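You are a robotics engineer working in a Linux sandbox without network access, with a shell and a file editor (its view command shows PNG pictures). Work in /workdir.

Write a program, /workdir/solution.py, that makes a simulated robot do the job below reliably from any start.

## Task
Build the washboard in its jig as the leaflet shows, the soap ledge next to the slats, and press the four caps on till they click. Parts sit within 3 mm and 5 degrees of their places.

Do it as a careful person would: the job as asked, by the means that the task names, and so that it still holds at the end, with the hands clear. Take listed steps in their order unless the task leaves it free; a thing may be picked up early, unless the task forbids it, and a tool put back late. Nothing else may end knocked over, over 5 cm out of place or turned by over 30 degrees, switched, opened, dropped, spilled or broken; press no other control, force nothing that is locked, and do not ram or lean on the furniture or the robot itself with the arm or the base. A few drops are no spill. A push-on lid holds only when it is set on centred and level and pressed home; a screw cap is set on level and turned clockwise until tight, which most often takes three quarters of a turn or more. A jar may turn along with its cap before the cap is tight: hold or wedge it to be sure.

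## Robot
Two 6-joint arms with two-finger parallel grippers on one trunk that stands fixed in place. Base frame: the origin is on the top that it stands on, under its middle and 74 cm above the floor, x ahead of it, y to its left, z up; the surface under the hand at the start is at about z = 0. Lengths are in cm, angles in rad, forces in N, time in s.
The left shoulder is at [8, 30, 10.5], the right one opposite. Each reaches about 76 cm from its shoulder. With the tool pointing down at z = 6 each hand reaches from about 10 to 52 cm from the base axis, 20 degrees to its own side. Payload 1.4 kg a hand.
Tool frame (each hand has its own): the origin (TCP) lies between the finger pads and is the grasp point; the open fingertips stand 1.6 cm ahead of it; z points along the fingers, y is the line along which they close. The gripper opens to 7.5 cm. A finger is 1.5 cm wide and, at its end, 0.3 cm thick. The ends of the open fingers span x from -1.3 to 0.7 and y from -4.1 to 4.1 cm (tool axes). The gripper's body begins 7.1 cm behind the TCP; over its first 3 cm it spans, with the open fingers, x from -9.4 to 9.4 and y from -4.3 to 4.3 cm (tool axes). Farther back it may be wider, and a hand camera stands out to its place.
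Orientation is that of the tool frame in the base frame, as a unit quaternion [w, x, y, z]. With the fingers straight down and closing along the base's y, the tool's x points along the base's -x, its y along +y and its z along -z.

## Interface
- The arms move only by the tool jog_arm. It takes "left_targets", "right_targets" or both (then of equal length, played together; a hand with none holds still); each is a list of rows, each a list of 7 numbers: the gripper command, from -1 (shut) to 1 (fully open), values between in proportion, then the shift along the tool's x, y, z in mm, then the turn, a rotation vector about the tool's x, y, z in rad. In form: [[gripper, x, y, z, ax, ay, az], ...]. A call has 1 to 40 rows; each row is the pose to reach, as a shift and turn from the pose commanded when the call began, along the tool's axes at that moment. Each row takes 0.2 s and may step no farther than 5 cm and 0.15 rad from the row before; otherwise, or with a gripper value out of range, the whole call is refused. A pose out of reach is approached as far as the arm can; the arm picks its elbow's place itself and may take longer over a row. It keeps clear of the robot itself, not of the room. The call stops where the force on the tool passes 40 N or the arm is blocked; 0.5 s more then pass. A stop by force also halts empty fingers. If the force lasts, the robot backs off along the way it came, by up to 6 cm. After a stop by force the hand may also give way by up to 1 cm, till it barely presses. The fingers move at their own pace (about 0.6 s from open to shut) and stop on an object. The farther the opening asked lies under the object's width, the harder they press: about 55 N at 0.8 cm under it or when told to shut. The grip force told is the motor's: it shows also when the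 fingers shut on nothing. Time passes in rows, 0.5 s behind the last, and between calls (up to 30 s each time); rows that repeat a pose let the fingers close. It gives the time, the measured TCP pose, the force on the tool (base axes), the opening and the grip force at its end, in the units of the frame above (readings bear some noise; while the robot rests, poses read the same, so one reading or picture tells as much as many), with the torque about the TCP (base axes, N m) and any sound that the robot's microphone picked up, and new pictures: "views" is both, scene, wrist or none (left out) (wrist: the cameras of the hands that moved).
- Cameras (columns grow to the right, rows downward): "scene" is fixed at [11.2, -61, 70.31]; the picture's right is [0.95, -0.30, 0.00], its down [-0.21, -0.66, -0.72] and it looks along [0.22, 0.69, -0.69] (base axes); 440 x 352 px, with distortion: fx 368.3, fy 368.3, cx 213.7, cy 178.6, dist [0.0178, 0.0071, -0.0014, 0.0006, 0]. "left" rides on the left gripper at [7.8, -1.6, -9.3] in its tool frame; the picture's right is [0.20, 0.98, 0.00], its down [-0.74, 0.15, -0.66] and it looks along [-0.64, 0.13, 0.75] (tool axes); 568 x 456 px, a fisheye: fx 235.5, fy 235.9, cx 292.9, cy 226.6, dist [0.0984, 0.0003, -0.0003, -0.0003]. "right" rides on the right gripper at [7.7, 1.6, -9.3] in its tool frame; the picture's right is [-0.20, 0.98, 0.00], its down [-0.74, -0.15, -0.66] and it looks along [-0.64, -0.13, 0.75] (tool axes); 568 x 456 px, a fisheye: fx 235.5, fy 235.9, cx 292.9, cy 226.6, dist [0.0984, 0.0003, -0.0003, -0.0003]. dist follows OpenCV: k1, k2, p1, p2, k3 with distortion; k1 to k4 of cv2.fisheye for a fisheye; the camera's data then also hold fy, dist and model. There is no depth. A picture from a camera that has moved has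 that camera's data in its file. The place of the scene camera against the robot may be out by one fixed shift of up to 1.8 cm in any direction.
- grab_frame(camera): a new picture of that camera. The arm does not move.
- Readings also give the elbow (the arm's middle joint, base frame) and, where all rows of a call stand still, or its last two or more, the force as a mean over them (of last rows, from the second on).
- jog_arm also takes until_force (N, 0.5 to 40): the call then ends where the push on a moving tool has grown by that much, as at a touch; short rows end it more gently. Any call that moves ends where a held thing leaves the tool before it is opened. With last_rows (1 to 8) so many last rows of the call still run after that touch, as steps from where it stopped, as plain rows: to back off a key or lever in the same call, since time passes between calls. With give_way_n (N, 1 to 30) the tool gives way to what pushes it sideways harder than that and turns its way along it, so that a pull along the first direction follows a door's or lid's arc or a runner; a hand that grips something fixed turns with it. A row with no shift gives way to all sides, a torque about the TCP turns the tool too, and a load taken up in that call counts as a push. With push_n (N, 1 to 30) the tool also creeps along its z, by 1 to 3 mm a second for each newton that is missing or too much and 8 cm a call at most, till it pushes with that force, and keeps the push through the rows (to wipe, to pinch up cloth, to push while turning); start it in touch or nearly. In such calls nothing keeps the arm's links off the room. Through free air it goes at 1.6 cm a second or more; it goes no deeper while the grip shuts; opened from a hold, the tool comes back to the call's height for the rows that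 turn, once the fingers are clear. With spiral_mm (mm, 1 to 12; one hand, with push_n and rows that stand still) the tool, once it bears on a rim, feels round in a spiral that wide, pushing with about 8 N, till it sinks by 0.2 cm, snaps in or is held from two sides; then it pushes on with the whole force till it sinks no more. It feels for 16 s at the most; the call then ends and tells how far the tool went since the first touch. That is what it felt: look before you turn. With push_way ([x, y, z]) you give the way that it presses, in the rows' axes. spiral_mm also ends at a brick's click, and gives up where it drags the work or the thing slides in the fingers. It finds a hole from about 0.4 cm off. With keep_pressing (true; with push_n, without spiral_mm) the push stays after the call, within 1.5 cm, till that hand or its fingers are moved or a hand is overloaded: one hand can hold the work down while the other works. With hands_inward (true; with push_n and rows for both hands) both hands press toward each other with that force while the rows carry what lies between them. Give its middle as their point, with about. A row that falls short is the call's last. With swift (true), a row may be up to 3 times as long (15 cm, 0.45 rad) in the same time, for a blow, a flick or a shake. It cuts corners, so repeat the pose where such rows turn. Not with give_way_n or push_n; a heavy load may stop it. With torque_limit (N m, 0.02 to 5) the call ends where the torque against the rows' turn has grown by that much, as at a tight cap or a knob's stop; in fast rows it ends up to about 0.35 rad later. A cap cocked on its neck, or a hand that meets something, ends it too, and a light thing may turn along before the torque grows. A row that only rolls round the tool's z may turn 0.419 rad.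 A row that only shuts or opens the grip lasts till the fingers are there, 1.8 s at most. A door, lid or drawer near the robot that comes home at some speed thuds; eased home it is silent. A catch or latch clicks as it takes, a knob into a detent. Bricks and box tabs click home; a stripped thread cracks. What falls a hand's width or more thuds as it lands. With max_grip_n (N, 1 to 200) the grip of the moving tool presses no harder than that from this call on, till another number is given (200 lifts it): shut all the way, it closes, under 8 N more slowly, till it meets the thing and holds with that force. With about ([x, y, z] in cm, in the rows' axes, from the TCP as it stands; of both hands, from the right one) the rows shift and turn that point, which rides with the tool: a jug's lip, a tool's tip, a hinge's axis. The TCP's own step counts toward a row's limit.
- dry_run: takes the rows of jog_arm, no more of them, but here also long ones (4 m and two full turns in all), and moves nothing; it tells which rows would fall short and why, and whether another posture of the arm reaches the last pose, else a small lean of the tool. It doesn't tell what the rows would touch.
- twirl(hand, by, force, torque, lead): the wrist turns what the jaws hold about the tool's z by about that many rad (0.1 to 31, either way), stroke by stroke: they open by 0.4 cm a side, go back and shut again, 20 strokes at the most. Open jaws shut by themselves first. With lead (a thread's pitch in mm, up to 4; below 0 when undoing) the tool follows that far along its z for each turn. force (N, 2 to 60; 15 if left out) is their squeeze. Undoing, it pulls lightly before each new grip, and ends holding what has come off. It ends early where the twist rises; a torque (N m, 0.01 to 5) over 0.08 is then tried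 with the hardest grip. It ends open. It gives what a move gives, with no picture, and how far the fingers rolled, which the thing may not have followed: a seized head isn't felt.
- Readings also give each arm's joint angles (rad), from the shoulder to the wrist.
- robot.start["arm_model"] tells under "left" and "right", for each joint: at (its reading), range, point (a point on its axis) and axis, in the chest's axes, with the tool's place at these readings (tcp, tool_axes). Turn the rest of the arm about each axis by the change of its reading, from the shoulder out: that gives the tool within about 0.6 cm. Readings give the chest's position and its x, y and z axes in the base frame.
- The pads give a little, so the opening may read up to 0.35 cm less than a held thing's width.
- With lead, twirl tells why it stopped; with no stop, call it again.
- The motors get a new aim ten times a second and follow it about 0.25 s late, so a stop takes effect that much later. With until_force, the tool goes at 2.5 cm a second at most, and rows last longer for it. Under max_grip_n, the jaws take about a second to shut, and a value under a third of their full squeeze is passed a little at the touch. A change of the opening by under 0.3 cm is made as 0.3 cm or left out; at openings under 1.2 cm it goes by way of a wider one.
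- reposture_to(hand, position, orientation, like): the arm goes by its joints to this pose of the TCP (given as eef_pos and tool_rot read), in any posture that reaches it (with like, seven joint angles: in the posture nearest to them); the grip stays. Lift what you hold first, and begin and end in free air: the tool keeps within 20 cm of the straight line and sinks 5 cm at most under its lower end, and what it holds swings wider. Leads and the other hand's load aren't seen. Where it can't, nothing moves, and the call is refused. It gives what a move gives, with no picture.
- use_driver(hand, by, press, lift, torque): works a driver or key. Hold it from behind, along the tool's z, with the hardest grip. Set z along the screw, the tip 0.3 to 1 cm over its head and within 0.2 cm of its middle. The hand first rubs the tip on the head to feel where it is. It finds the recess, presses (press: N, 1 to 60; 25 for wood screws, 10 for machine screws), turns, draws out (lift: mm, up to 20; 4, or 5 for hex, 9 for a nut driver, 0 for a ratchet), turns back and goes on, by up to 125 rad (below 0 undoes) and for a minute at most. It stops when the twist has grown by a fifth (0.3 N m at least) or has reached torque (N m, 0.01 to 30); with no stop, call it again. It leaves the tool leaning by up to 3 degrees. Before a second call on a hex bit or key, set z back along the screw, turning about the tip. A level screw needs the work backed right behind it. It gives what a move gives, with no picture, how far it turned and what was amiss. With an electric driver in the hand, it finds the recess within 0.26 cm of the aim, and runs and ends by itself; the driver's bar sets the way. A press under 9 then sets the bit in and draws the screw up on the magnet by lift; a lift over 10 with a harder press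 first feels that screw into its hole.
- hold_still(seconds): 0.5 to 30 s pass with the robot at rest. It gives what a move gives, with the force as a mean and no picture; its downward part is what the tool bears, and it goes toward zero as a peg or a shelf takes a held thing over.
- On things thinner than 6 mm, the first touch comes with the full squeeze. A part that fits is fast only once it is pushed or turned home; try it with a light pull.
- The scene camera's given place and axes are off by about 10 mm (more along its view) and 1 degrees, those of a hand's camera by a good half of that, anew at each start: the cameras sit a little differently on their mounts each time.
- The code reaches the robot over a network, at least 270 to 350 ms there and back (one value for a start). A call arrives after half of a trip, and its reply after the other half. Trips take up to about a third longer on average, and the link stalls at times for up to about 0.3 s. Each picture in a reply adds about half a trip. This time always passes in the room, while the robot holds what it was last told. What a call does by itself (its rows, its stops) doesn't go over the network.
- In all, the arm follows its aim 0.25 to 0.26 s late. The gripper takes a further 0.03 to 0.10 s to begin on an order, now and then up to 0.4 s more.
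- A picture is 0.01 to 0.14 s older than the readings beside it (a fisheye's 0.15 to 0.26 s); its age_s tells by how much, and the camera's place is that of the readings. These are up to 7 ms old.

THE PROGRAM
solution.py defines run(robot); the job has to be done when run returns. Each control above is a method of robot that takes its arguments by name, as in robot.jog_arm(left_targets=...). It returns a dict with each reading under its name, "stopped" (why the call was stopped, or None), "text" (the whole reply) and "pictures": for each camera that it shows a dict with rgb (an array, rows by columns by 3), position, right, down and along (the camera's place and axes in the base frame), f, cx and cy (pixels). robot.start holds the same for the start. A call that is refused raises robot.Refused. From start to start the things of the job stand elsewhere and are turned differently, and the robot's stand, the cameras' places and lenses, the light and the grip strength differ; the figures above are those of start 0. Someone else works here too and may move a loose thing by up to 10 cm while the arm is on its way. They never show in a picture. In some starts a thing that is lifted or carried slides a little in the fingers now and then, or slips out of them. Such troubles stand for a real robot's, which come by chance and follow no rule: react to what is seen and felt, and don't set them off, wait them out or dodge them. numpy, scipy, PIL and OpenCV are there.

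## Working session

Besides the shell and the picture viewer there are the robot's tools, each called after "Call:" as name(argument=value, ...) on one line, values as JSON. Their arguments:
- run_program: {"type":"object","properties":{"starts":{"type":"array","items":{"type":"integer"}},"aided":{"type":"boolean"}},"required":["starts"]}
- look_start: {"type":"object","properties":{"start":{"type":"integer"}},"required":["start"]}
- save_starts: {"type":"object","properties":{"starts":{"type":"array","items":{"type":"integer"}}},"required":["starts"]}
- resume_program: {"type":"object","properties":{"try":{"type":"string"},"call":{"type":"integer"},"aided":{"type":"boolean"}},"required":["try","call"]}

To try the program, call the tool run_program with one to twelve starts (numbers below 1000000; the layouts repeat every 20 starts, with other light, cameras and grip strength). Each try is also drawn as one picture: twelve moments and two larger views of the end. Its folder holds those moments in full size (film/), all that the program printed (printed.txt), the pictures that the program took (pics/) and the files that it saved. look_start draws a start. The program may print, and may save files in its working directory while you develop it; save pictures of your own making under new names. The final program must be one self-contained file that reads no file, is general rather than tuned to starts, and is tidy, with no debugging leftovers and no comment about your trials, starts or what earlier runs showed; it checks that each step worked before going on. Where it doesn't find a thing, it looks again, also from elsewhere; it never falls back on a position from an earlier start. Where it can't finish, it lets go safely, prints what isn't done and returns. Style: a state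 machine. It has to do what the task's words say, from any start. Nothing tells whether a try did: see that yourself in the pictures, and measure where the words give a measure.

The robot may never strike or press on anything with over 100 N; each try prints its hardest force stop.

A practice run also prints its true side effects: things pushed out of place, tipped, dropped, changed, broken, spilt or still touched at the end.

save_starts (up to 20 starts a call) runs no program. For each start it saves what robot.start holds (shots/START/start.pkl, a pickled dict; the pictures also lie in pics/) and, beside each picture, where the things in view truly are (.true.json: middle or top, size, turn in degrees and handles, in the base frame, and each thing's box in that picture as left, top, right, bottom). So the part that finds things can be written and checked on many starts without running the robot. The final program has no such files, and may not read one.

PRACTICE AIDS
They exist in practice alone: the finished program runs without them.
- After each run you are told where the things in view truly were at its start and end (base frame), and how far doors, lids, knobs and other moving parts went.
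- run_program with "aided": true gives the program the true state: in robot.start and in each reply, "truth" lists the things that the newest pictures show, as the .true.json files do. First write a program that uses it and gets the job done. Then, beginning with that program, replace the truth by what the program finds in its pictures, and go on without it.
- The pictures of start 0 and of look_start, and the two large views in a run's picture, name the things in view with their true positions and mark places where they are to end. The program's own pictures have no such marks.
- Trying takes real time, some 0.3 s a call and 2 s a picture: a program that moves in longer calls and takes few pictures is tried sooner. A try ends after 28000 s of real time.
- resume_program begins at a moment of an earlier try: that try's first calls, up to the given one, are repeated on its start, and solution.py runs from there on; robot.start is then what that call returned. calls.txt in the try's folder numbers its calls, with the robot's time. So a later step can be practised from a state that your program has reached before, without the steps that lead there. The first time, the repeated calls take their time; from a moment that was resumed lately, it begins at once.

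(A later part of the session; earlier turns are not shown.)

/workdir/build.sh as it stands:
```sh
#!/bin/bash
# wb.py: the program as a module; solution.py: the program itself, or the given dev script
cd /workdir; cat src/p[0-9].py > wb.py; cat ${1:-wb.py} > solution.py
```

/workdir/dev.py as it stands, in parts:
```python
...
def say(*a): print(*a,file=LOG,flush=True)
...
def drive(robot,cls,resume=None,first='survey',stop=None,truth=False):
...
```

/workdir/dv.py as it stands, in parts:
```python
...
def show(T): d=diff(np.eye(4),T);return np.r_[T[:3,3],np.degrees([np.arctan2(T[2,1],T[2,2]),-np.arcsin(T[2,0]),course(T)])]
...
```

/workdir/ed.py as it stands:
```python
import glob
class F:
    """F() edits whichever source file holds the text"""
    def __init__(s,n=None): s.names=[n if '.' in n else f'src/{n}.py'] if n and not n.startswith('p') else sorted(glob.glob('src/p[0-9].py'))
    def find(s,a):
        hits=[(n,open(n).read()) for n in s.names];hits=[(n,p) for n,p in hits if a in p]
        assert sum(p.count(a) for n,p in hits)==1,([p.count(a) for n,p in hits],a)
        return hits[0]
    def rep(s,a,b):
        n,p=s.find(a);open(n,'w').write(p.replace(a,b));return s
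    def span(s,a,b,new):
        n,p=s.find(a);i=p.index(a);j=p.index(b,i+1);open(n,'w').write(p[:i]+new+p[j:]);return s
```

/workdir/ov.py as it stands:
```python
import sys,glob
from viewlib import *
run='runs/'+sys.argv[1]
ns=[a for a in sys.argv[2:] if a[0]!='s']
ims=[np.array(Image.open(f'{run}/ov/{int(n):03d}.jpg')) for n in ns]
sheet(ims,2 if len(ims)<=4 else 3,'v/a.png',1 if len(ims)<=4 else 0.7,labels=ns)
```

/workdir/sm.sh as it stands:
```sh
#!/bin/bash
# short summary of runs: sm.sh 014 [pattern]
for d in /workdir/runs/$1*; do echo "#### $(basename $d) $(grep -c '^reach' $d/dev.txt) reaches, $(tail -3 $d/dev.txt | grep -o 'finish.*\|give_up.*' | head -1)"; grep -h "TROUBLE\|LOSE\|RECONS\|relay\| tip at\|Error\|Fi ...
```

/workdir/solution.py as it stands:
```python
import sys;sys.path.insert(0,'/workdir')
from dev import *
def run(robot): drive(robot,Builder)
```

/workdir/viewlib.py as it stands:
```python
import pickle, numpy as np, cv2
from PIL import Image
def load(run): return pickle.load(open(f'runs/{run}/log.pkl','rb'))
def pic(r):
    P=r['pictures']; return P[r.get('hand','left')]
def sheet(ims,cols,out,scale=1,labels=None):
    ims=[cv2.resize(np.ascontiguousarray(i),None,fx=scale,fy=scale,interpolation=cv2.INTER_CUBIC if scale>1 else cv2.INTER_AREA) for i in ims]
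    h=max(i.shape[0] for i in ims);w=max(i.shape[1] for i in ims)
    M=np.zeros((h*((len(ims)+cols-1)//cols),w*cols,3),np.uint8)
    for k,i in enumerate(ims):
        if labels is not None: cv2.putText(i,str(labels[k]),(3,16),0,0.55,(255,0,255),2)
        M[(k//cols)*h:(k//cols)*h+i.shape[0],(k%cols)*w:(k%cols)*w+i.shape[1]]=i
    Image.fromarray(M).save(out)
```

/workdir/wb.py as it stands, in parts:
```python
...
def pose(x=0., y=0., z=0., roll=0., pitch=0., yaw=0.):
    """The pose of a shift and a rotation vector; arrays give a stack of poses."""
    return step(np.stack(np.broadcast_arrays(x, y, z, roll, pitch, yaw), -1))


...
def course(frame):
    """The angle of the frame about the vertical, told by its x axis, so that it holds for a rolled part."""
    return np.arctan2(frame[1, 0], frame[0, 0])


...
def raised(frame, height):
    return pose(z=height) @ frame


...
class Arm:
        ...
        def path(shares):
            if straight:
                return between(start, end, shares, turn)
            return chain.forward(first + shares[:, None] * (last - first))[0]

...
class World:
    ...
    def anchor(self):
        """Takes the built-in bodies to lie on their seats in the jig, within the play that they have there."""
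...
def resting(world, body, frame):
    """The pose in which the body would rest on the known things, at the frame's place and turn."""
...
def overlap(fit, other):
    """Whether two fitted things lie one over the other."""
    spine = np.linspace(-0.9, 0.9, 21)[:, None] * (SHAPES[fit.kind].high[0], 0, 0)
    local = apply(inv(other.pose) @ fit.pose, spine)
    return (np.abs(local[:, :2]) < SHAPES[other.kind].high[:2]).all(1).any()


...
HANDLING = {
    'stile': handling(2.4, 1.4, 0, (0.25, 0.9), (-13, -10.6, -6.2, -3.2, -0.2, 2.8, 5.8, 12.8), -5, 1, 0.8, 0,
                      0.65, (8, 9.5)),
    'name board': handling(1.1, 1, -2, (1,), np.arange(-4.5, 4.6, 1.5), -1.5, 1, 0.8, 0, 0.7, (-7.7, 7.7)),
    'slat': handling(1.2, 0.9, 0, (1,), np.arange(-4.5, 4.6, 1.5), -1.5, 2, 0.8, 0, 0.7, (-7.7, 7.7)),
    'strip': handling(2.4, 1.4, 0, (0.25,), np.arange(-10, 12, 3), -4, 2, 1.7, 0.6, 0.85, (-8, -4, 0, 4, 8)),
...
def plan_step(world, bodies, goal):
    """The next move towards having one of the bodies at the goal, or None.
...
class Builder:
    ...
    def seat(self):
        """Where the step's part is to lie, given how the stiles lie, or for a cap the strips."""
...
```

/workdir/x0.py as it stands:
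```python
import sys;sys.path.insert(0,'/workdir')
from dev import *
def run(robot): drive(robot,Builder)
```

```bash
cd /workdir && python - <<'EOF'
from ed import F
F().rep("pose(*0.1 * (self.chain.points[0] - self.read[:3, 3])[:2], 4) @ self.read","pose(*0.2 * (self.chain.points[0] - self.read[:3, 3])[:2], 5) @ self.read")
EOF
cat > lo.sh <<'EOF'
#!/bin/bash
# lo.sh RUN "step name": the align/lower/press looks of a step's seat plans
awk -v s="$2" '/^==/{on=index($0,s)>0 && /seat/} /^[a-z_]+ [0-9]+/{st=$1;next} on&&(/^==/||st~/align|lower|press|check/){if($1=="look")$1=substr(st,1,5);print}' /workdir/runs/$1/dev.txt | sed 's/  */ /g; s/\[ /[/g; s/ \]/]/g; s/\([^0-9]\)0\.\([0-9]\)/\1.\2/g; s/ jig n/ j/; s/; the commanded pose is now the measured one//' | cut -c1-130
EOF
chmod +x lo.sh; ./lo.sh 031_start21 "far left cap"; ./lo.sh 031_start23 "far left cap";./lo.sh 031_start33 "far left cap"; ./lo.sh 031_start38 "right stile"
```

```text
== the far left cap right seat at [34.5 -41.5 1.5 -.3 -.1 -3.4] cost 1.8 grip [-.5 -.5 1.3 0. -30. 45.] t 886.0
align 307 r cap n31 s.60 off [.3 -.05 1.52 .17 -.18 -0.] G [-.06 -.05 -.06 3.15 -3. .04] j119 s.56
align 309 r cap n33 s.66 off [-.02 -.05 1.19 -.25 .03 -0.] G [-.06 -.05 -.06 3.15 -3. .04] j123 s.64
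lower 312 r cap n36 s.57 off [-.07 -.07 .35 .03 -.17 -0.] G [-.06 -.05 -.06 3.15 -3. .04] j125 s.56
align 314 r cap n31 s.62 off [.1 .06 1.41 .04 -.22 -0.] G [-.06 -.05 -.06 3.15 -3. .04] j119 s.69
lower 317 r cap n33 s.60 off [.36 .29 .92 1.16 -1.24 -.01] G [-.06 -.05 -.06 3.15 -3. .04] j113 s.42
align 319 r cap n33 s.62 off [.03 -.07 1.19 -.2 -.15 0.] G [.08 .06 -.15 3.15 -3. .04] j125 s.63
lower 322 r cap n33 s.60 off [.53 .35 .82 1.12 -1.18 -.01] G [.08 .06 -.15 3.15 -3. .04] j112 s.45
align 324 r cap n32 s.65 off [.08 -.01 1. -.17 .16 -0.] G [.11 .08 -.16 3.15 -3. .04] j127 s.61
lower 327 r cap n28 s.57 off [.1 .05 .24 .11 -.1 -0.] G [.11 .08 -.16 3.15 -3. .04] j125 s.50
 !! 334 None snap
== the far left cap left seat at [20. -4. .6 .1 .1 .4] cost 2.0 grip [-.5 .3 1.3 -0. -24. -30.] t 830.9
align 297 l cap n40 s.61 off [-.02 -.08 1.18 -.03 .21 -0.] G [-.35 .19 -.02 1.06 1.96 -.02] j222 s.56
lower 300 l cap n39 s.57 off [.32 -.16 .93 -.81 -1.14 .01] G [-.35 .19 -.02 1.06 1.96 -.02] j218 s.55
align 302 l cap n29 s.67 off [.06 -.05 1.49 -.13 .05 -0.] G [-.17 .12 -.14 1.06 1.96 -.02] j217 s.58
lower 305 l cap n30 s.58 off [.44 -.23 .83 -.86 -1.28 .01] G [-.17 .12 -.14 1.06 1.96 -.02] j213 s.56
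align 307 l cap n31 s.63 off [-.04 0. 1.25 -.13 .06 -0.] G [-.13 .1 -.16 1.06 1.96 -.02] j218 s.58
lower 310 l cap n34 s.51 off [.1 .01 .17 -.28 -.41 0.] G [-.13 .1 -.16 1.06 1.96 -.02] j225 s.56
 !! 313 None snap
== the far left cap left seat at [26. -4. 2.5 .1 -0. -.6] cost 1.4 grip [-.5 .3 1.3 -0. -24. -30.] t 775.1
align 276 l cap n26 s.59 off [-.05 .06 .86 .15 .19 0.] G [.01 -.01 -.01 -.08 -.13 0.] j223 s.53
lower 279 l cap n31 s.66 off [-.15 .12 .31 1.12 2.39 .02] G [-.14 .08 .1 1.25 2.15 0.] j228 s.47
align 281 l cap n28 s.61 off [.06 .1 1.28 -.14 -.2 0.] G [-.14 .08 .1 1.25 2.15 0.] j215 s.49
lower 284 l cap n28 s.68 off [.07 -.07 1.03 -.31 -.48 0.] G [-.27 .16 .17 1.77 3. 0.] j218 s.49
align 286 l cap n31 s.65 off [-.14 -.01 1.19 .11 .22 0.] G [.07 .02 -.04 1.77 3. 0.] j212 s.47
lower 289 l cap n34 s.65 off [-.04 .08 .19 .03 -.06 -0.] G [.07 .02 -.04 1.77 3. 0.] j221 s.49
 !! 292 None snap
== the right stile left seat at [28.3 22.2 1.7 -.5 -.1 1.6] cost 1.1 grip [-3.1 0. 1.9 -0. 0. -0.] t 92.6
align 42 l stile n443 s.68 off [-.01 .1 1.08 .28 .1 0.] G [-.04 .01 .07 -.03 .17 -.06] j341 s.78
lower 45 l stile n405 s.67 off [.36 -.04 .49 -.86 -1.83 -.03] G [-.02 0. .15 -.04 -1.17 -.11] j323 s.81
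align 47 l stile n443 s.67 off [.01 -.04 1.08 -.02 -.08 -.14] G [-.02 0. .15 -.04 -1.17 -.11] j368 s.82
lower 50 l stile n415 s.67 off [.21 -.05 .46 -.53 -1.84 -.06] G [-.01 -0. -0. -0. -2.66 -.18] j331 s.82
align 52 l stile n432 s.69 off [-.03 -.11 1.28 .15 .11 .08] G [-.01 -0. -0. -0. -2.66 -.17] j391 s.80
lower 55 l stile n405 s.67 off [.18 -.02 .46 -1.06 -1.92 -.01] G [.02 .01 .07 -0. -4.36 -.13] j335 s.83
align 57 l stile n427 s.69 off [.07 -.16 1.39 -.38 -.3 -.1] G [.02 .01 .07 -0. -4.36 -.13] j379 s.80
align 59 l stile n428 s.66 off [.12 .03 1.28 -.2 -.05 -.01] G [.02 .01 .07 -0. -4.36 -.13] j410 s.80
lower 62 l stile n408 s.67 off [-.01 -.03 .04 -.3 .07 .03] G [.02 .01 .07 -0. -4.36 -.13] j344 s.81
check 66 l stile n387 s.72 off [-0. -.03 .04 .03 -.23 -0.] j476 s.78
```

```bash
cd /workdir && python - <<'EOF'
from ed import F
F().rep("offset[:, 2].max() < entry - 0.5,","offset[:, 2].max() < drop + 0.42,")
EOF
cat > x3.py <<'EOF'
import sys;sys.path.insert(0,'/workdir')
from dev import *
class Faulty(Builder):
    def __init__(s,robot):
        super().__init__(robot);s.seed=int(os.getcwd().split('start')[-1].split('_')[0]);s.rng=np.random.default_rng(s.seed)
        s.todo={0:1,2:1,int(s.rng.integers(3,8)):1,int(s.rng.integers(8,10)):1,int(s.rng.integers(10,12)):1,13:1};s.jigstep=int(s.rng.integers(1,12)) if s.seed%2 else -1
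    def choose(s):
        nxt=super().choose();k=s.steps.index(s.step);W=s.world
        if nxt==s.examine and s.todo.pop(k,0):
            b=s.plan.body;old=b.pose
            for _ in range(200):
                a=s.rng.uniform(0,6.28);r=s.rng.uniform(3,10);f=pose(old[0,3]+r*np.cos(a),old[1,3]+r*np.sin(a),yaw=course(old)+s.rng.uniform(-.3,.3))
                f=resting(W,b,f)
                if f[2,3]<1.9 and abs(f[2,0])<.12 and 20<f[0,3]<46 and not overlap(SimpleNamespace(kind=b.kind,pose=f),W.jig):
                    b.pose=f;p=plan_step(W,[b],raised(s.seat(),HANDLING[b.kind].drop))
                    if p: s.plan=p;say('   TROUBLE INJECT',b.kind,show(old).round(1),show(f).round(1));break
                    b.pose=old
        if nxt==s.examine and k==s.jigstep:
            s.jigstep=-1;a=s.rng.uniform(0,6.28);r=s.rng.uniform(2,8);W.jig.pose=pose(r*np.cos(a),r*np.sin(a))@W.jig.pose;W.anchor();say('   TROUBLE INJECT jig',round(r*np.cos(a),1),round(r*np.sin(a),1))
        return nxt
import __main__;__main__.Faulty=Faulty
def run(robot): drive(robot,Faulty)
EOF
./build.sh x3.py && python -c "import wb"
```

```text
(no output)
```

Call:
run_program(starts=[26,27,28,29])

```text
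start 26: the program ran to its end; ended at 1336 s after 436 calls; force stops 0; side effects: none; picture: runs/032_start26/film.png
truly, at the start (base frame, cm): notched stile middle [30.4, 26.0, 3.3], turned -86.0 degrees; cover strip middle [30.0, 31.2, 2.1], turned -86.0 degrees; notched stile middle [31.1, 15.7, 3.3], turned -86.0 degrees; cover strip middle [30.8, 20.9, 2.1], turned -86.0 degrees; ribbed slat middle [21.2, -25.0, 2.4], turned -90.0 degrees; ribbed slat middle [25.6, -25.0, 2.4], turned -90.0 degrees; ribbed slat middle [30.0, -25.0, 2.4], turned -90.0 degrees; ribbed slat middle [34.4, -25.0, 2.4], turned -90.0 degrees; ribbed slat middle [38.8, -25.0, 2.4], turned -90.0 degrees; name board middle [45.1, -25.0, 2.4], turned -90.0 degrees; stud cap middle [21.1, -36.6, 1.6], turned -89.0 degrees; stud cap middle [27.8, -37.8, 1.6], turned 90.0 degrees; stud cap middle [32.8, -37.8, 1.6], turned 90.0 degrees; stud cap middle [40.9, -37.2, 1.6], turned -115.0 degrees; slat board middle [33.8, -28.0, 0.8], turned -90.0 degrees; stile board middle [30.6, 23.4, 0.8], turned -86.0 degrees
truly, at the end (base frame, cm): notched stile middle [33.5, 5.3, 3.5], turned -90.0 degrees; cover strip middle [34.7, -9.3, 3.9], turned -90.0 degrees; notched stile middle [33.5, -9.3, 3.5], turned -90.0 degrees; cover strip middle [34.7, 5.3, 3.9], turned -90.0 degrees; ribbed slat middle [25.8, -2.0, 3.4], turned -90.0 degrees; ribbed slat middle [28.8, -2.0, 3.4], turned -90.0 degrees; ribbed slat middle [31.8, -2.0, 3.4], turned -90.0 degrees; ribbed slat middle [37.8, -2.0, 3.4], turned -90.0 degrees; ribbed slat middle [34.8, -2.0, 3.4], turned -90.0 degrees; name board middle [42.3, -2.0, 3.4], turned -90.0 degrees; stud cap middle [23.1, -9.3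, 5.1], turned -76.0 degrees; stud cap middle [46.3, -9.3, 5.1], turned 89.0 degrees; stud cap middle [23.1, 5.3, 5.1], turned 90.0 degrees; stud cap middle [46.3, 5.3, 5.1], turned -115.0 degrees; slat board middle [33.8, -28.0, 0.8], turned -90.0 degrees; stile board middle [30.6, 23.4, 0.8], turned -86.0 degrees

start 27: the program ran to its end; ended at 1320 s after 430 calls; force stops 0; side effects: none; picture: runs/032_start27/film.png
truly, at the start (base frame, cm): notched stile middle [35.7, 21.7, 3.3], turned -91.0 degrees; cover strip middle [35.8, 26.9, 2.1], turned -91.0 degrees; notched stile middle [35.5, 11.3, 3.3], turned -91.0 degrees; cover strip middle [35.6, 16.5, 2.1], turned -91.0 degrees; ribbed slat middle [25.5, -30.8, 2.4], turned -87.0 degrees; ribbed slat middle [29.9, -30.6, 2.4], turned -87.0 degrees; ribbed slat middle [34.3, -30.4, 2.4], turned -87.0 degrees; ribbed slat middle [38.7, -30.2, 2.4], turned -87.0 degrees; ribbed slat middle [43.1, -30.0, 2.4], turned -87.0 degrees; name board middle [49.4, -29.7, 2.4], turned -87.0 degrees; stud cap middle [27.7, -43.5, 1.6], turned 93.0 degrees; stud cap middle [32.7, -43.3, 1.6], turned 93.0 degrees; stud cap middle [37.7, -43.1, 1.6], turned 93.0 degrees; stud cap middle [42.5, -40.9, 1.6], turned -98.0 degrees; slat board middle [38.2, -33.2, 0.8], turned -87.0 degrees; stile board middle [35.7, 19.1, 0.8], turned -91.0 degrees
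truly, at the end (base frame, cm): notched stile middle [38.6, 0.4, 3.5], turned -90.0 degrees; cover strip middle [39.8, 0.4, 3.9], turned -90.0 degrees; notched stile middle [38.5, -14.3, 3.5], turned -90.0 degrees; cover strip middle [39.7, -14.4, 3.9], turned -90.0 degrees; ribbed slat middle [30.9, -7.0, 3.4], turned -90.0 degrees; ribbed slat middle [42.9, -7.0, 3.4], turned -90.0 degrees; ribbed slat middle [36.9, -7.0, 3.4], turned -90.0 degrees; ribbed slat middle [39.9, -7.0, 3.4], turned -90.0 degrees; ribbed slat middle [33.9, -7.0, 3.4], turned -90.0 degrees; name board middle [47.3, -7.0, 3.4], turned -90.0 degrees; stud cap middle [28.1, -14.3, 5.1], turned 92.0 degrees; stud cap middle [28.2, 0.4, 5.1], turned 96.0 degrees; stud cap middle [51.4, 0.3, 5.1], turned 92.0 degrees; slat board middle [38.2, -33.2, 0.8], turned -87.0 degrees; stile board middle [35.7, 19.1, 0.8], turned -91.0 degrees; washboard jig middle [38.5, -7.0, 1.3], turned -90.0 degrees

start 28: the program ran to its end; ended at 1202 s after 392 calls; force stops 0; side effects: none; picture: runs/032_start28/film.png
truly, at the start (base frame, cm): notched stile middle [37.8, 26.9, 3.3], turned -86.0 degrees; cover strip middle [37.5, 32.1, 2.1], turned -86.0 degrees; notched stile middle [38.5, 16.5, 3.3], turned -86.0 degrees; cover strip middle [38.2, 21.7, 2.1], turned -86.0 degrees; ribbed slat middle [25.6, -25.7, 2.4], turned -90.0 degrees; ribbed slat middle [30.0, -25.7, 2.4], turned -90.0 degrees; ribbed slat middle [34.4, -25.6, 2.4], turned -90.0 degrees; ribbed slat middle [38.8, -25.6, 2.4], turned -90.0 degrees; ribbed slat middle [43.2, -25.6, 2.4], turned -90.0 degrees; name board middle [49.5, -25.6, 2.4], turned -90.0 degrees; stud cap middle [27.2, -38.5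, 1.6], turned 90.0 degrees; stud cap middle [32.2, -38.4, 1.6], turned 90.0 degrees; stud cap middle [37.2, -38.4, 1.6], turned 90.0 degrees; stud cap middle [42.2, -38.4, 1.6], turned 90.0 degrees; slat board middle [38.2, -28.6, 0.8], turned -90.0 degrees; stile board middle [38.0, 24.3, 0.8], turned -86.0 degrees
truly, at the end (base frame, cm): notched stile middle [38.6, 5.3, 3.5], turned -90.0 degrees; cover strip middle [39.8, 5.2, 3.9], turned -90.0 degrees; notched stile middle [38.5, -9.3, 3.5], turned -90.0 degrees; cover strip middle [39.8, -9.4, 3.9], turned -90.0 degrees; ribbed slat middle [30.9, -2.0, 3.4], turned -90.0 degrees; ribbed slat middle [33.9, -2.0, 3.4], turned -90.0 degrees; ribbed slat middle [42.8, -2.0, 3.4], turned -90.0 degrees; ribbed slat middle [39.9, -2.0, 3.4], turned -90.0 degrees; ribbed slat middle [36.9, -2.0, 3.4], turned -90.0 degrees; name board middle [47.3, -2.0, 3.4], turned -90.0 degrees; stud cap middle [51.4, 5.3, 5.1], turned 88.0 degrees; stud cap middle [28.1, -9.3, 5.1], turned 89.0 degrees; stud cap middle [51.3, -9.3, 5.1], turned 88.0 degrees; stud cap middle [28.2, 5.3, 5.1], turned 92.0 degrees; slat board middle [38.1, -28.6, 0.8], turned -90.0 degrees; stile board middle [38.0, 24.3, 0.8], turned -86.0 degrees

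start 29: the program ran to its end; ended at 1861 s after 604 calls; force stops 0; side effects: none; picture: runs/032_start29/film.png
truly, at the start (base frame, cm): notched stile middle [30.6, 29.9, 3.3], turned -88.0 degrees; cover strip middle [30.5, 35.1, 2.1], turned -88.0 degrees; notched stile middle [30.9, 19.5, 3.3], turned -88.0 degrees; cover strip middle [30.8, 24.7, 2.1], turned -88.0 degrees; ribbed slat middle [21.2, -20.0, 2.4], turned -90.0 degrees; ribbed slat middle [25.6, -20.0, 2.4], turned -90.0 degrees; ribbed slat middle [30.0, -20.0, 2.4], turned -90.0 degrees; ribbed slat middle [34.4, -20.0, 2.4], turned -90.0 degrees; ribbed slat middle [38.8, -20.0, 2.4], turned -90.0 degrees; name board middle [45.1, -20.0, 2.4], turned -90.0 degrees; stud cap middle [23.7, -31.6, 1.6], turned -14.0 degrees; stud cap middle [27.8, -32.8, 1.6], turned 90.0 degrees; stud cap middle [32.8, -32.8, 1.6], turned 90.0 degrees; stud cap middle [37.8, -34.8, 1.6], turned 147.0 degrees; stile board middle [30.7, 27.3, 0.8], turned -88.0 degrees; slat board middle [33.8, -23.0, 0.8], turned -90.0 degrees
truly, at the end (base frame, cm): notched stile middle [33.5, 10.3, 3.5], turned -90.0 degrees; cover strip middle [34.8, -4.3, 3.9], turned 90.0 degrees; notched stile middle [33.6, -4.3, 3.5], turned -90.0 degrees; cover strip middle [34.7, 10.3, 3.9], turned -90.0 degrees; ribbed slat middle [28.8, 3.0, 3.4], turned -90.0 degrees; ribbed slat middle [25.8, 3.0, 3.4], turned -90.0 degrees; ribbed slat middle [34.9, 3.0, 3.4], turned -90.0 degrees; ribbed slat middle [37.9, 3.0, 3.4], turned -90.0 degrees; ribbed slat middle [31.9, 3.0, 3.4], turned -90.0 degrees; name board middle [42.3, 3.0, 3.4], turned -90.0 degrees; stud cap middle [46.3, 10.3, 5.1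], turned -16.0 degrees; stud cap middle [23.2, -4.3, 5.1], turned 90.0 degrees; stud cap middle [46.4, -4.3, 5.1], turned 89.0 degrees; stud cap middle [23.1, 10.3, 5.1], turned 144.0 degrees; stile board middle [30.7, 27.3, 0.8], turned -88.0 degrees; slat board middle [33.8, -23.0, 0.8], turned -90.0 degrees
```

```bash
cd /workdir && W=120 ./sm.sh 032 44 | grep -v "washboard is built\|^1 RECONS" | sed 's/^1 //'
```

```text
#### 032_start26 16 reaches, finish 435 cpu 206
TROUBLE INJECT stile [31.3 15.3 1.6 -1.1 0.3 2.9] [24.2 13. 1.4 0. 5.5 -8.5]
LOSE stile [24.2 13.1 1.4 0. 5.5 -8.5] n281 s0.20
TROUBLE INJECT name board [ 44.4 -25.7 1.6 0.2 -0.1 -91. ] [ 45.8 -21.1 1.8 -0. 5.9 -89.3]
LOSE name board [ 45.8 -21.1 1.9 0. 5.9 -89.3] n329 s0.27
TROUBLE slat 2, carry: stopped in row 19 (right hand): the held thing left the tool
LOSE slat [ 34.6 -2.7 6.3 -0. 0.3 -90.8] n161 s0.79
TROUBLE INJECT slat [ 20.5 -25.3 1.6 0.2 0. -90.9] [ 23.6 -29.7 1.9 -0. -5.8 -77. ]
LOSE slat [ 23.6 -29.7 1.9 0. -5.8 -77. ] n172 s0.14
TROUBLE INJECT strip [30.3 30.9 1.5 -0.2 0.1 3.2] [30.8 40.3 0.1 0. -0. 11.1]
== the right strip left relay at [30.8 40.3 0.1 0. -0. 11.1] cost 0.9 grip [-3.9 0. 1.8 0. -0. 0. ] t 729.8
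LOSE strip [30.8 40.3 0.1 -0. -0. 11.1] n206 s0.05
== the right strip left relay at [30.5 30.7 1.3 -9.6 2.1 2.5] cost 0.9 grip [-3.9 0. 1.9 0. 0. 0. ] t 763.0
TROUBLE INJECT cap [ 31.9 -38.3 1.5 -0.3 0.1 0.2] [ 40.7 -42.3 0.9 0. -0. -11.5]
LOSE cap [ 40.7 -42.3 0.9 0. -0. -11.5] n32 s0.06
TROUBLE INJECT cap [ 20.2 -37. 1.5 0. 0.1 2.7] [ 20. -30.8 1.5 0. -0. -1. ]
== the near right cap right relay at [ 20. -30.8 1.5 0. -0. -1. ] cost 2.8 grip [ 0.2 0.3 1.3 0. 10. 60. ]
LOSE cap [ 20. -30.8 1.5 0. 0. -1. ] n27 s0.09
#### 032_start27 17 reaches, finish 429 cpu 207
TROUBLE INJECT stile [35.2 10.8 1.6 -1.4 0.1 -1.1] [ 36. 7.9 1. -0. 3.6 -11.5]
LOSE stile [ 36. 7.9 1. -0. 3.6 -11.5] n343 s0.21
TROUBLE INJECT slat [ 34.1 -30.9 1.6 -0.1 -0.1 -87.4] [ 34.4 -35.4 1.9 -0. -6. -94.9]
LOSE slat [ 34.4 -35.5 1.9 0. -6. -94.9] n124 s0.34
TROUBLE slat 1, reach: the part is not where it was
TROUBLE INJECT jig 1.3 5.9
LOSE jig [39.6 -1.7 -0. -0. 0. 0.3] n243 s0.24
== the right strip left relay at [35.4 16.1 1.6 0.5 0. -1.1] cost 0.5 grip [-4.1 0. 1.9 -0. -8. 0. ] t 648.6
TROUBLE INJECT strip [35.6 26.6 1.5 0. 0.1 -1.1] [31.6 31. 0.5 0. 1.9 7.4]
== the left strip left relay at [31.6 31. 0.5 0. 1.9 7.4] cost 1.8 grip [-7.1 0. 1.9 -0. -8. 0. ] t 783.4
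LOSE strip [31.6 31. 0.5 -0. 1.9 7.5] n167 s0.11
== the left strip left relay at [35.6 26.4 1.7 -3.7 -0.2 -1. ] cost 0.7 grip [-4.1 -0. 1.9 0. -8. 0. ] t 804.3
== the left strip left tip at [30.9 11. 2.6 85.1 3.3 -0.8] cost 0.6 grip [ -0.2 1.7 0.4 -90. 0. 0. ] t 871.
TROUBLE INJECT cap [ 42.4 -41.5 1.5 -0.2 0. 0.3] [ 36.6 -42. 1.5 0. -0. -16.8]
LOSE cap [ 36.7 -42. 1.5 -0. -0. -16.8] n22 s0.02
TROUBLE INJECT cap [ 27.5 -44. 1.5 0.4 0. 99.4] [ 27.9 -47.3 0.9 0. -0. 100.9]
LOSE cap [ 27.9 -47.3 0.9 0. 0. 100.8] n24 s0.11
#### 032_start28 15 reaches, finish 391 cpu 178
TROUBLE INJECT stile [38.9 15.3 1.6 -1.4 0.1 2.3] [ 39.2 12.1 1. 0. 3.7 -13.1]
LOSE stile [ 39.2 12.1 1. -0. 3.7 -13.1] n377 s0.25
TROUBLE INJECT slat [ 29.3 -26.6 1.6 -0. 0.2 -91.5] [ 20.6 -26.6 0.7 0. -0.9 -79.9]
LOSE slat [ 20.6 -26.6 0.7 -0. -0.9 -79.9] n97 s0.26
TROUBLE INJECT strip [38.3 31.1 1.5 -0. 0.2 2.2] [37.5 26.9 1.6 0. -0.1 17.9]
LOSE strip [37.4 26.9 1.6 0. -0. 17.9] n258 s0.14
TROUBLE INJECT cap [ 26.3 -39.3 1.5 0. 0.1 0.4] [ 23.8 -36.5 1.5 0. -0. 15.3]
== the far left cap right relay at [ 23.8 -36.5 1.5 0. -0. 15.3] cost 1.0 grip [ 0.1 -0.1 1.2 0. -0. -6
LOSE cap [ 23.8 -36.5 1.5 0. 0. 15.3] n26 s0.01
== the far left cap right relay at [ 26.4 -39.4 1.5 -0.1 -0.1 -0.8] cost 0.9 grip [ 0.1 -0.1 1.2 0. 0. -3
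TROUBLE INJECT cap [ 31.3 -39.5 1.5 0.1 0.1 -0.7] [ 26.8 -39. 1.5 0. -0. -5.1]
LOSE cap [ 26.7 -39. 1.5 0. 0. -5.1] n26 s0.04
#### 032_start29 20 reaches, finish 603 cpu 332
TROUBLE INJECT stile [31.2 19.5 1.7 0.3 0.2 2. ] [ 26.4 18.9 1.4 0. 2.8 -10.7]
LOSE stile [ 26.4 18.9 1.4 0. 2.8 -10.8] n389 s0.27
TROUBLE INJECT name board [ 45.5 -20. 1.6 -0. -0. -89.8] [ 45.1 -23.3 1.8 0. -5.2 -87.7]
TROUBLE INJECT jig 3.2 -0.7
TROUBLE slat 4, align: something is in the way
LOSE jig [36.9 2.8 -0. 0. 0.1 0. ] n338 s0.12
LOSE slat [ 17.8 -1.1 1.7 -0.2 0.5 -90. ] n157 s0.51
TROUBLE slat 4, grip: the fingers missed the part
== slat 5 left tip at [ 15.6 -1.1 1.4 -120.4 -0.2 88.9] cost 1.0 grip [ 7.9 -1.8 0.3 -90. -0. 180. ] t 
LOSE slat [ 22.2 -18.7 1.8 -45.8 0.5 149. ] n32 s0.64
LOSE slat [ 19.2 -16.9 1.7 43.8 -4.8 -30.8] n127 s0.74
TROUBLE slat 5, choose: no part can be gripped as it seems to lie
LOSE slat [ 19.3 -17. 1.6 43.7 -5.1 -30.8] n95 s0.78
TROUBLE slat 5, choose: no part can be gripped as it seems to lie
LOSE slat [ 19.3 -17. 1.6 45.5 -5.1 -30.8] n119 s0.79
TROUBLE slat 5, choose: no part can be gripped as it seems to lie
LOSE slat [ 19.2 -17. 1.5 42.1 -4.7 -30.9] n88 s0.72
TROUBLE slat 5, choose: no part can be gripped as it seems to lie
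LOSE slat [ 19.3 -16.9 1.7 42.6 -3.9 -31.7] n90 s0.66
TROUBLE slat 5, choose: no part can be gripped as it seems to lie
LOSE slat [ 19.2 -17. 1.5 42.3 -4.6 -31. ] n86 s0.75
TROUBLE slat 5, choose: no part can be gripped as it seems to lie
LOSE slat [ 19.3 -17. 1.6 41.1 -4.2 -31. ] n94 s0.69
TROUBLE slat 5, choose: no part can be gripped as it seems to lie
== slat 5 right relay at [ 19.3 -17. 1.5 38.2 -4.9 -30.5] cost 4.5 grip [ 5.1 0. 2.7 -0. 20. -0. ] t 1022.6
TROUBLE INJECT strip [30.7 35.2 1.5 -0.3 0.1 2.1] [23.6 40.4 0.5 -0. -1.6 -9.3]
== the right strip left relay at [23.6 40.4 0.5 -0. -1.6 -9.3] cost 1.4 grip [-3.9 -0. 1.8 -0. 0. 0. ] t 1166.6
LOSE strip [23.6 40.4 0.5 -0. -1.6 -9.3] n172 s0.08
== the right strip left relay at [30.7 35.1 1.6 -2.3 -0.4 2.1] cost 4.4 grip [ 5.4 -0. 1.9 -0. 10. -0. ] t 1190.0
== the far left cap right relay at [ 24.2 -31.7 1.5 -0.4 -0.1 1.4] cost 1.1 grip [ 0.1 0.1 1.2 -0. 0. 30. ] t
TROUBLE INJECT cap [ 38.4 -34.9 1.5 -0.1 -0.1 1. ] [ 35.3 -32.5 1.5 0. -0. 5.5]
LOSE cap [ 35.3 -32.5 1.5 -0. -0. 5.5] n26 s0.03
TROUBLE INJECT cap [ 28.3 -32.9 1.5 -0.1 0.3 0.9] [ 29.7 -36.5 0.9 0. -0. -10.8]
LOSE cap [ 29.7 -36.5 0.9 -0. -0. -10.8] n27 s0.08
```

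```bash
cd /workdir && grep -n "^== the left strip" -A0 runs/032_start27/dev.txt | cut -c1-60; awk '/^== the left strip/{c++} c>=2&&c<=3' runs/032_start27/dev.txt | grep -v "^[a-z_]* [0-9]" | sed 's/  */ /g' | cut -c1-140
```

```text
278:== the left strip left relay at [31.6 31.   0.5  0.   1.
--
289:== the left strip left relay at [35.6 26.4  1.7 -3.7 -0.
--
313:== the left strip right seat at [32.   9.9  1.5  0.3 -0.
--
319:== the left strip left tip at [30.9 11.   2.6 85.1  3.3 
--
325:== the left strip right seat at [31.9  9.9  1.6  1.2  0.
== the left strip left relay at [35.6 26.4 1.7 -3.7 -0.2 -1. ] cost 0.7 grip [-4.1 -0. 1.9 0. -8. 0. ] t 804.3
 look 265 l strip n174 s0.77 off [ 0.59 0.14 3.95 -1.4 0.03 -0.38] jig n145 s0.80
 RECONSIDER strip [35.6 26.5 1.6 1. 0. -1. ] n226 s0.79
 look 267 l strip n174 s0.77 off [ 0.34 -0.01 2.06 -3.88 -0.02 0.6 ] jig n125 s0.80
 look 269 l strip n265 s0.72 off [ 0.04 0.03 0.03 3.35 0.51 -0.39] jig n100 s0.78
 look 272 l strip n200 s0.68 off [ 3.25 16.64 1.06 4.46 0.62 -0.84] G [-0.04 -0.01 -0.08 -0.44 0.7 -0.4 ] jig n105 s0.80
 look 274 l strip n254 s0.59 off [ 0.05 0.12 1.5 0.24 0.2 -0. ] G [-0.04 -0.01 -0.08 -0.44 0.7 -0.4 ] jig n349 s0.42
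 WEAK jig n349 s0.42
 look 276 l strip n253 s0.59 off [ 0. -0.03 0.66 0.16 0.02 0.03] G [-0.04 -0.01 -0.08 -0.44 0.7 -0.4 ] jig n348 s0.42
 WEAK jig n348 s0.42
 look 278 l strip n250 s0.62 off [ 0.01 -0.11 -0.08 -0.14 -0.2 -0.08] G [-0.04 -0.01 -0.08 -0.44 0.7 -0.4 ] jig n343 s0.42
 WEAK jig n343 s0.42
 look 282 l strip n195 s0.79 off [-0. -0.1 -0.08 0.33 -0.31 -0.23] jig n310 s0.45
 WEAK jig n310 s0.45
== the left strip right seat at [32. 9.9 1.5 0.3 -0.3 -0.8] cost 1.5 grip [ -4.6 0. 2. 0. -24. 0. ] t 860.7
 look 285 r strip n206 s0.59 off [ 1.93 0.01 3.82 0.52 0.52 -0.07] jig n396 s0.63
 RECONSIDER strip [30.9 11. 2.6 85.1 3.3 -0.8] n89 s0.79
```

```bash
cd /workdir && python ov.py 032_start27 278 282 285 288; awk '/^== the left strip/{c++} c>=4&&c<=4' runs/032_start27/dev.txt | sed 's/  */ /g' | cut -c1-140
```

```text
== the left strip left tip at [30.9 11. 2.6 85.1 3.3 -0.8] cost 0.6 grip [ -0.2 1.7 0.4 -90. 0. 0. ] t 871.1
examine 285 
 look 288 l strip n118 s0.66 off [ 5.38 -2.23 8.89 -5.25 -3.01 67.24] jig n138 s0.67
 RECONSIDER strip [31.9 9.9 1.6 1.2 0. -0.8] n232 s0.83
survey 288 
choose 288 cpu 160
```

View /workdir/v/a.png

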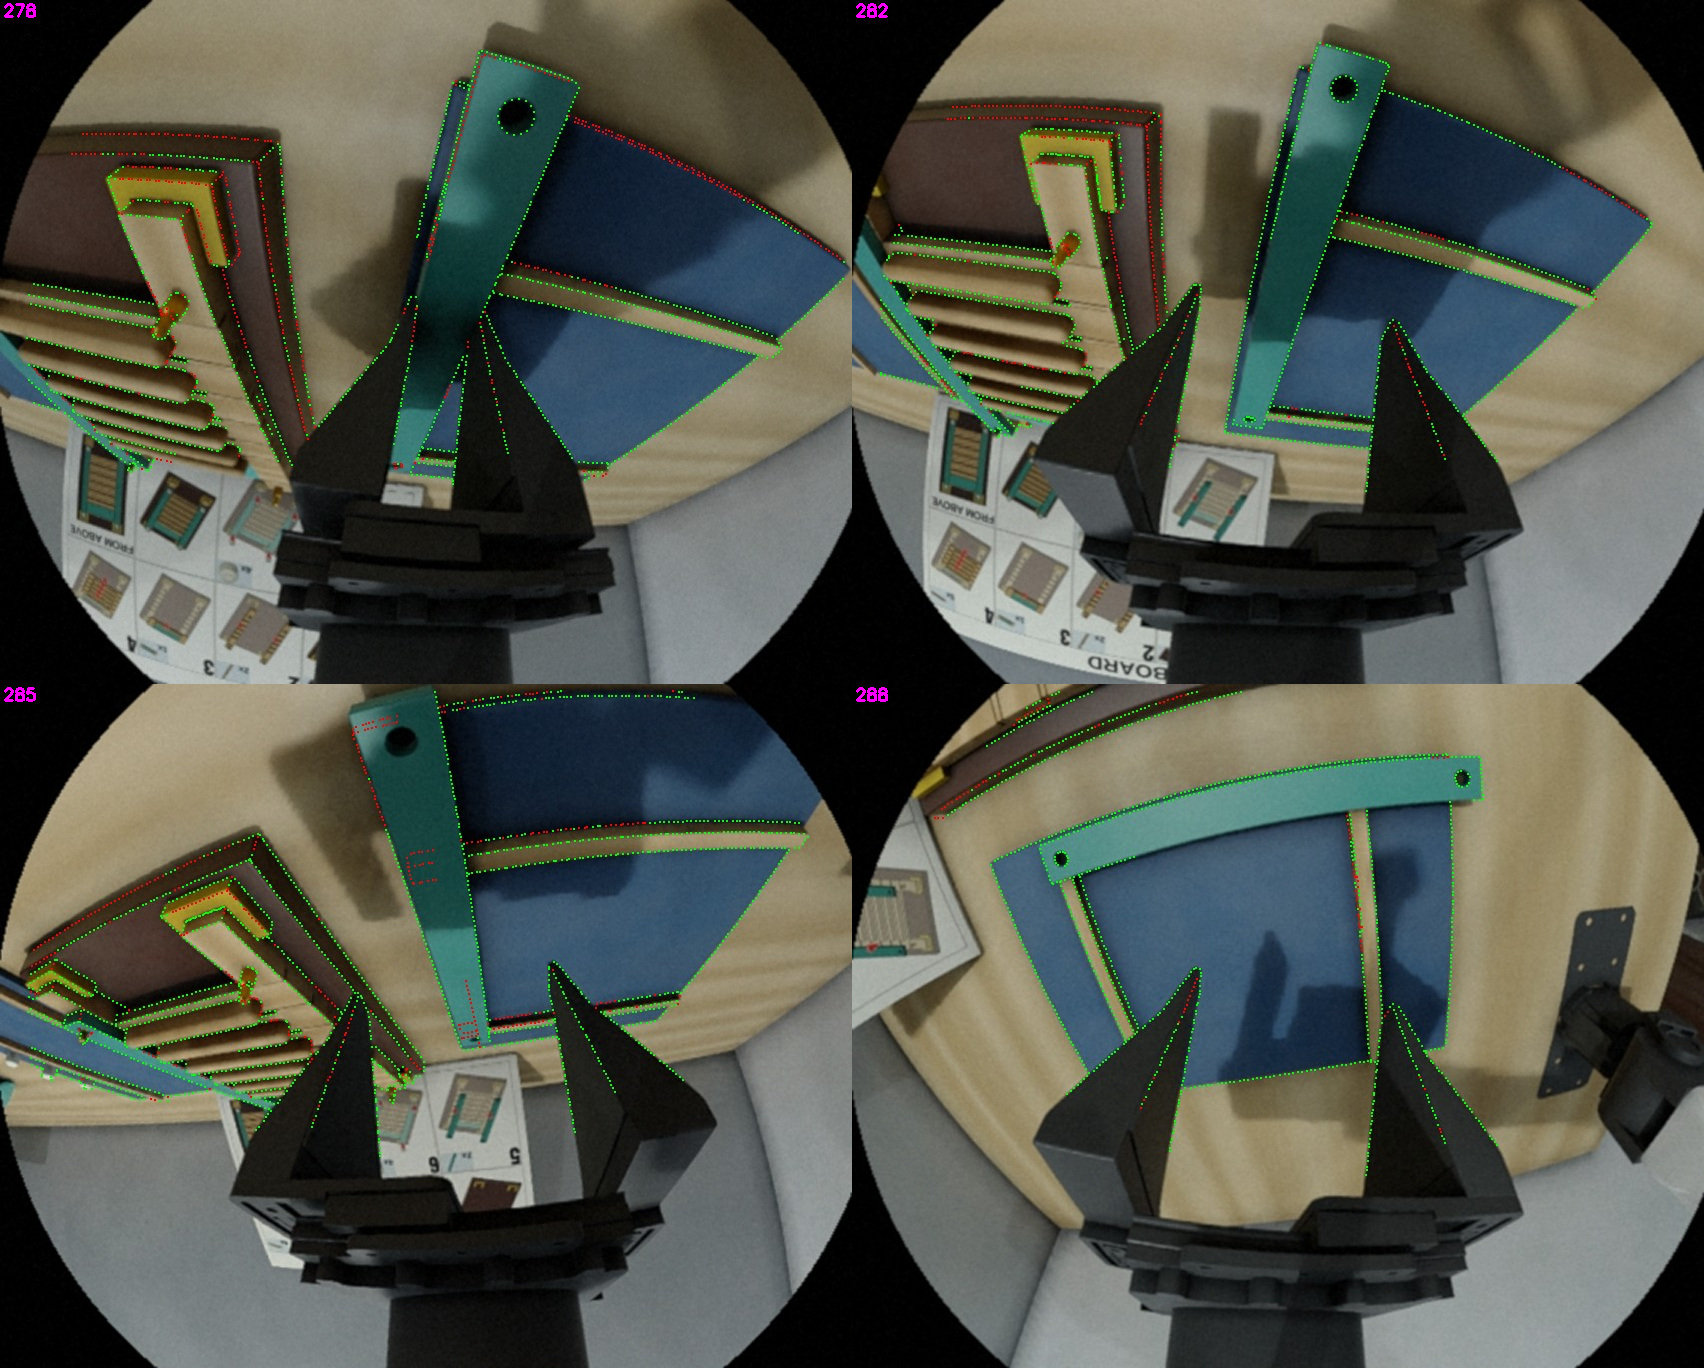

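```bash
cd /workdir && ./build.sh x0.py
```

```text
(no output)
```

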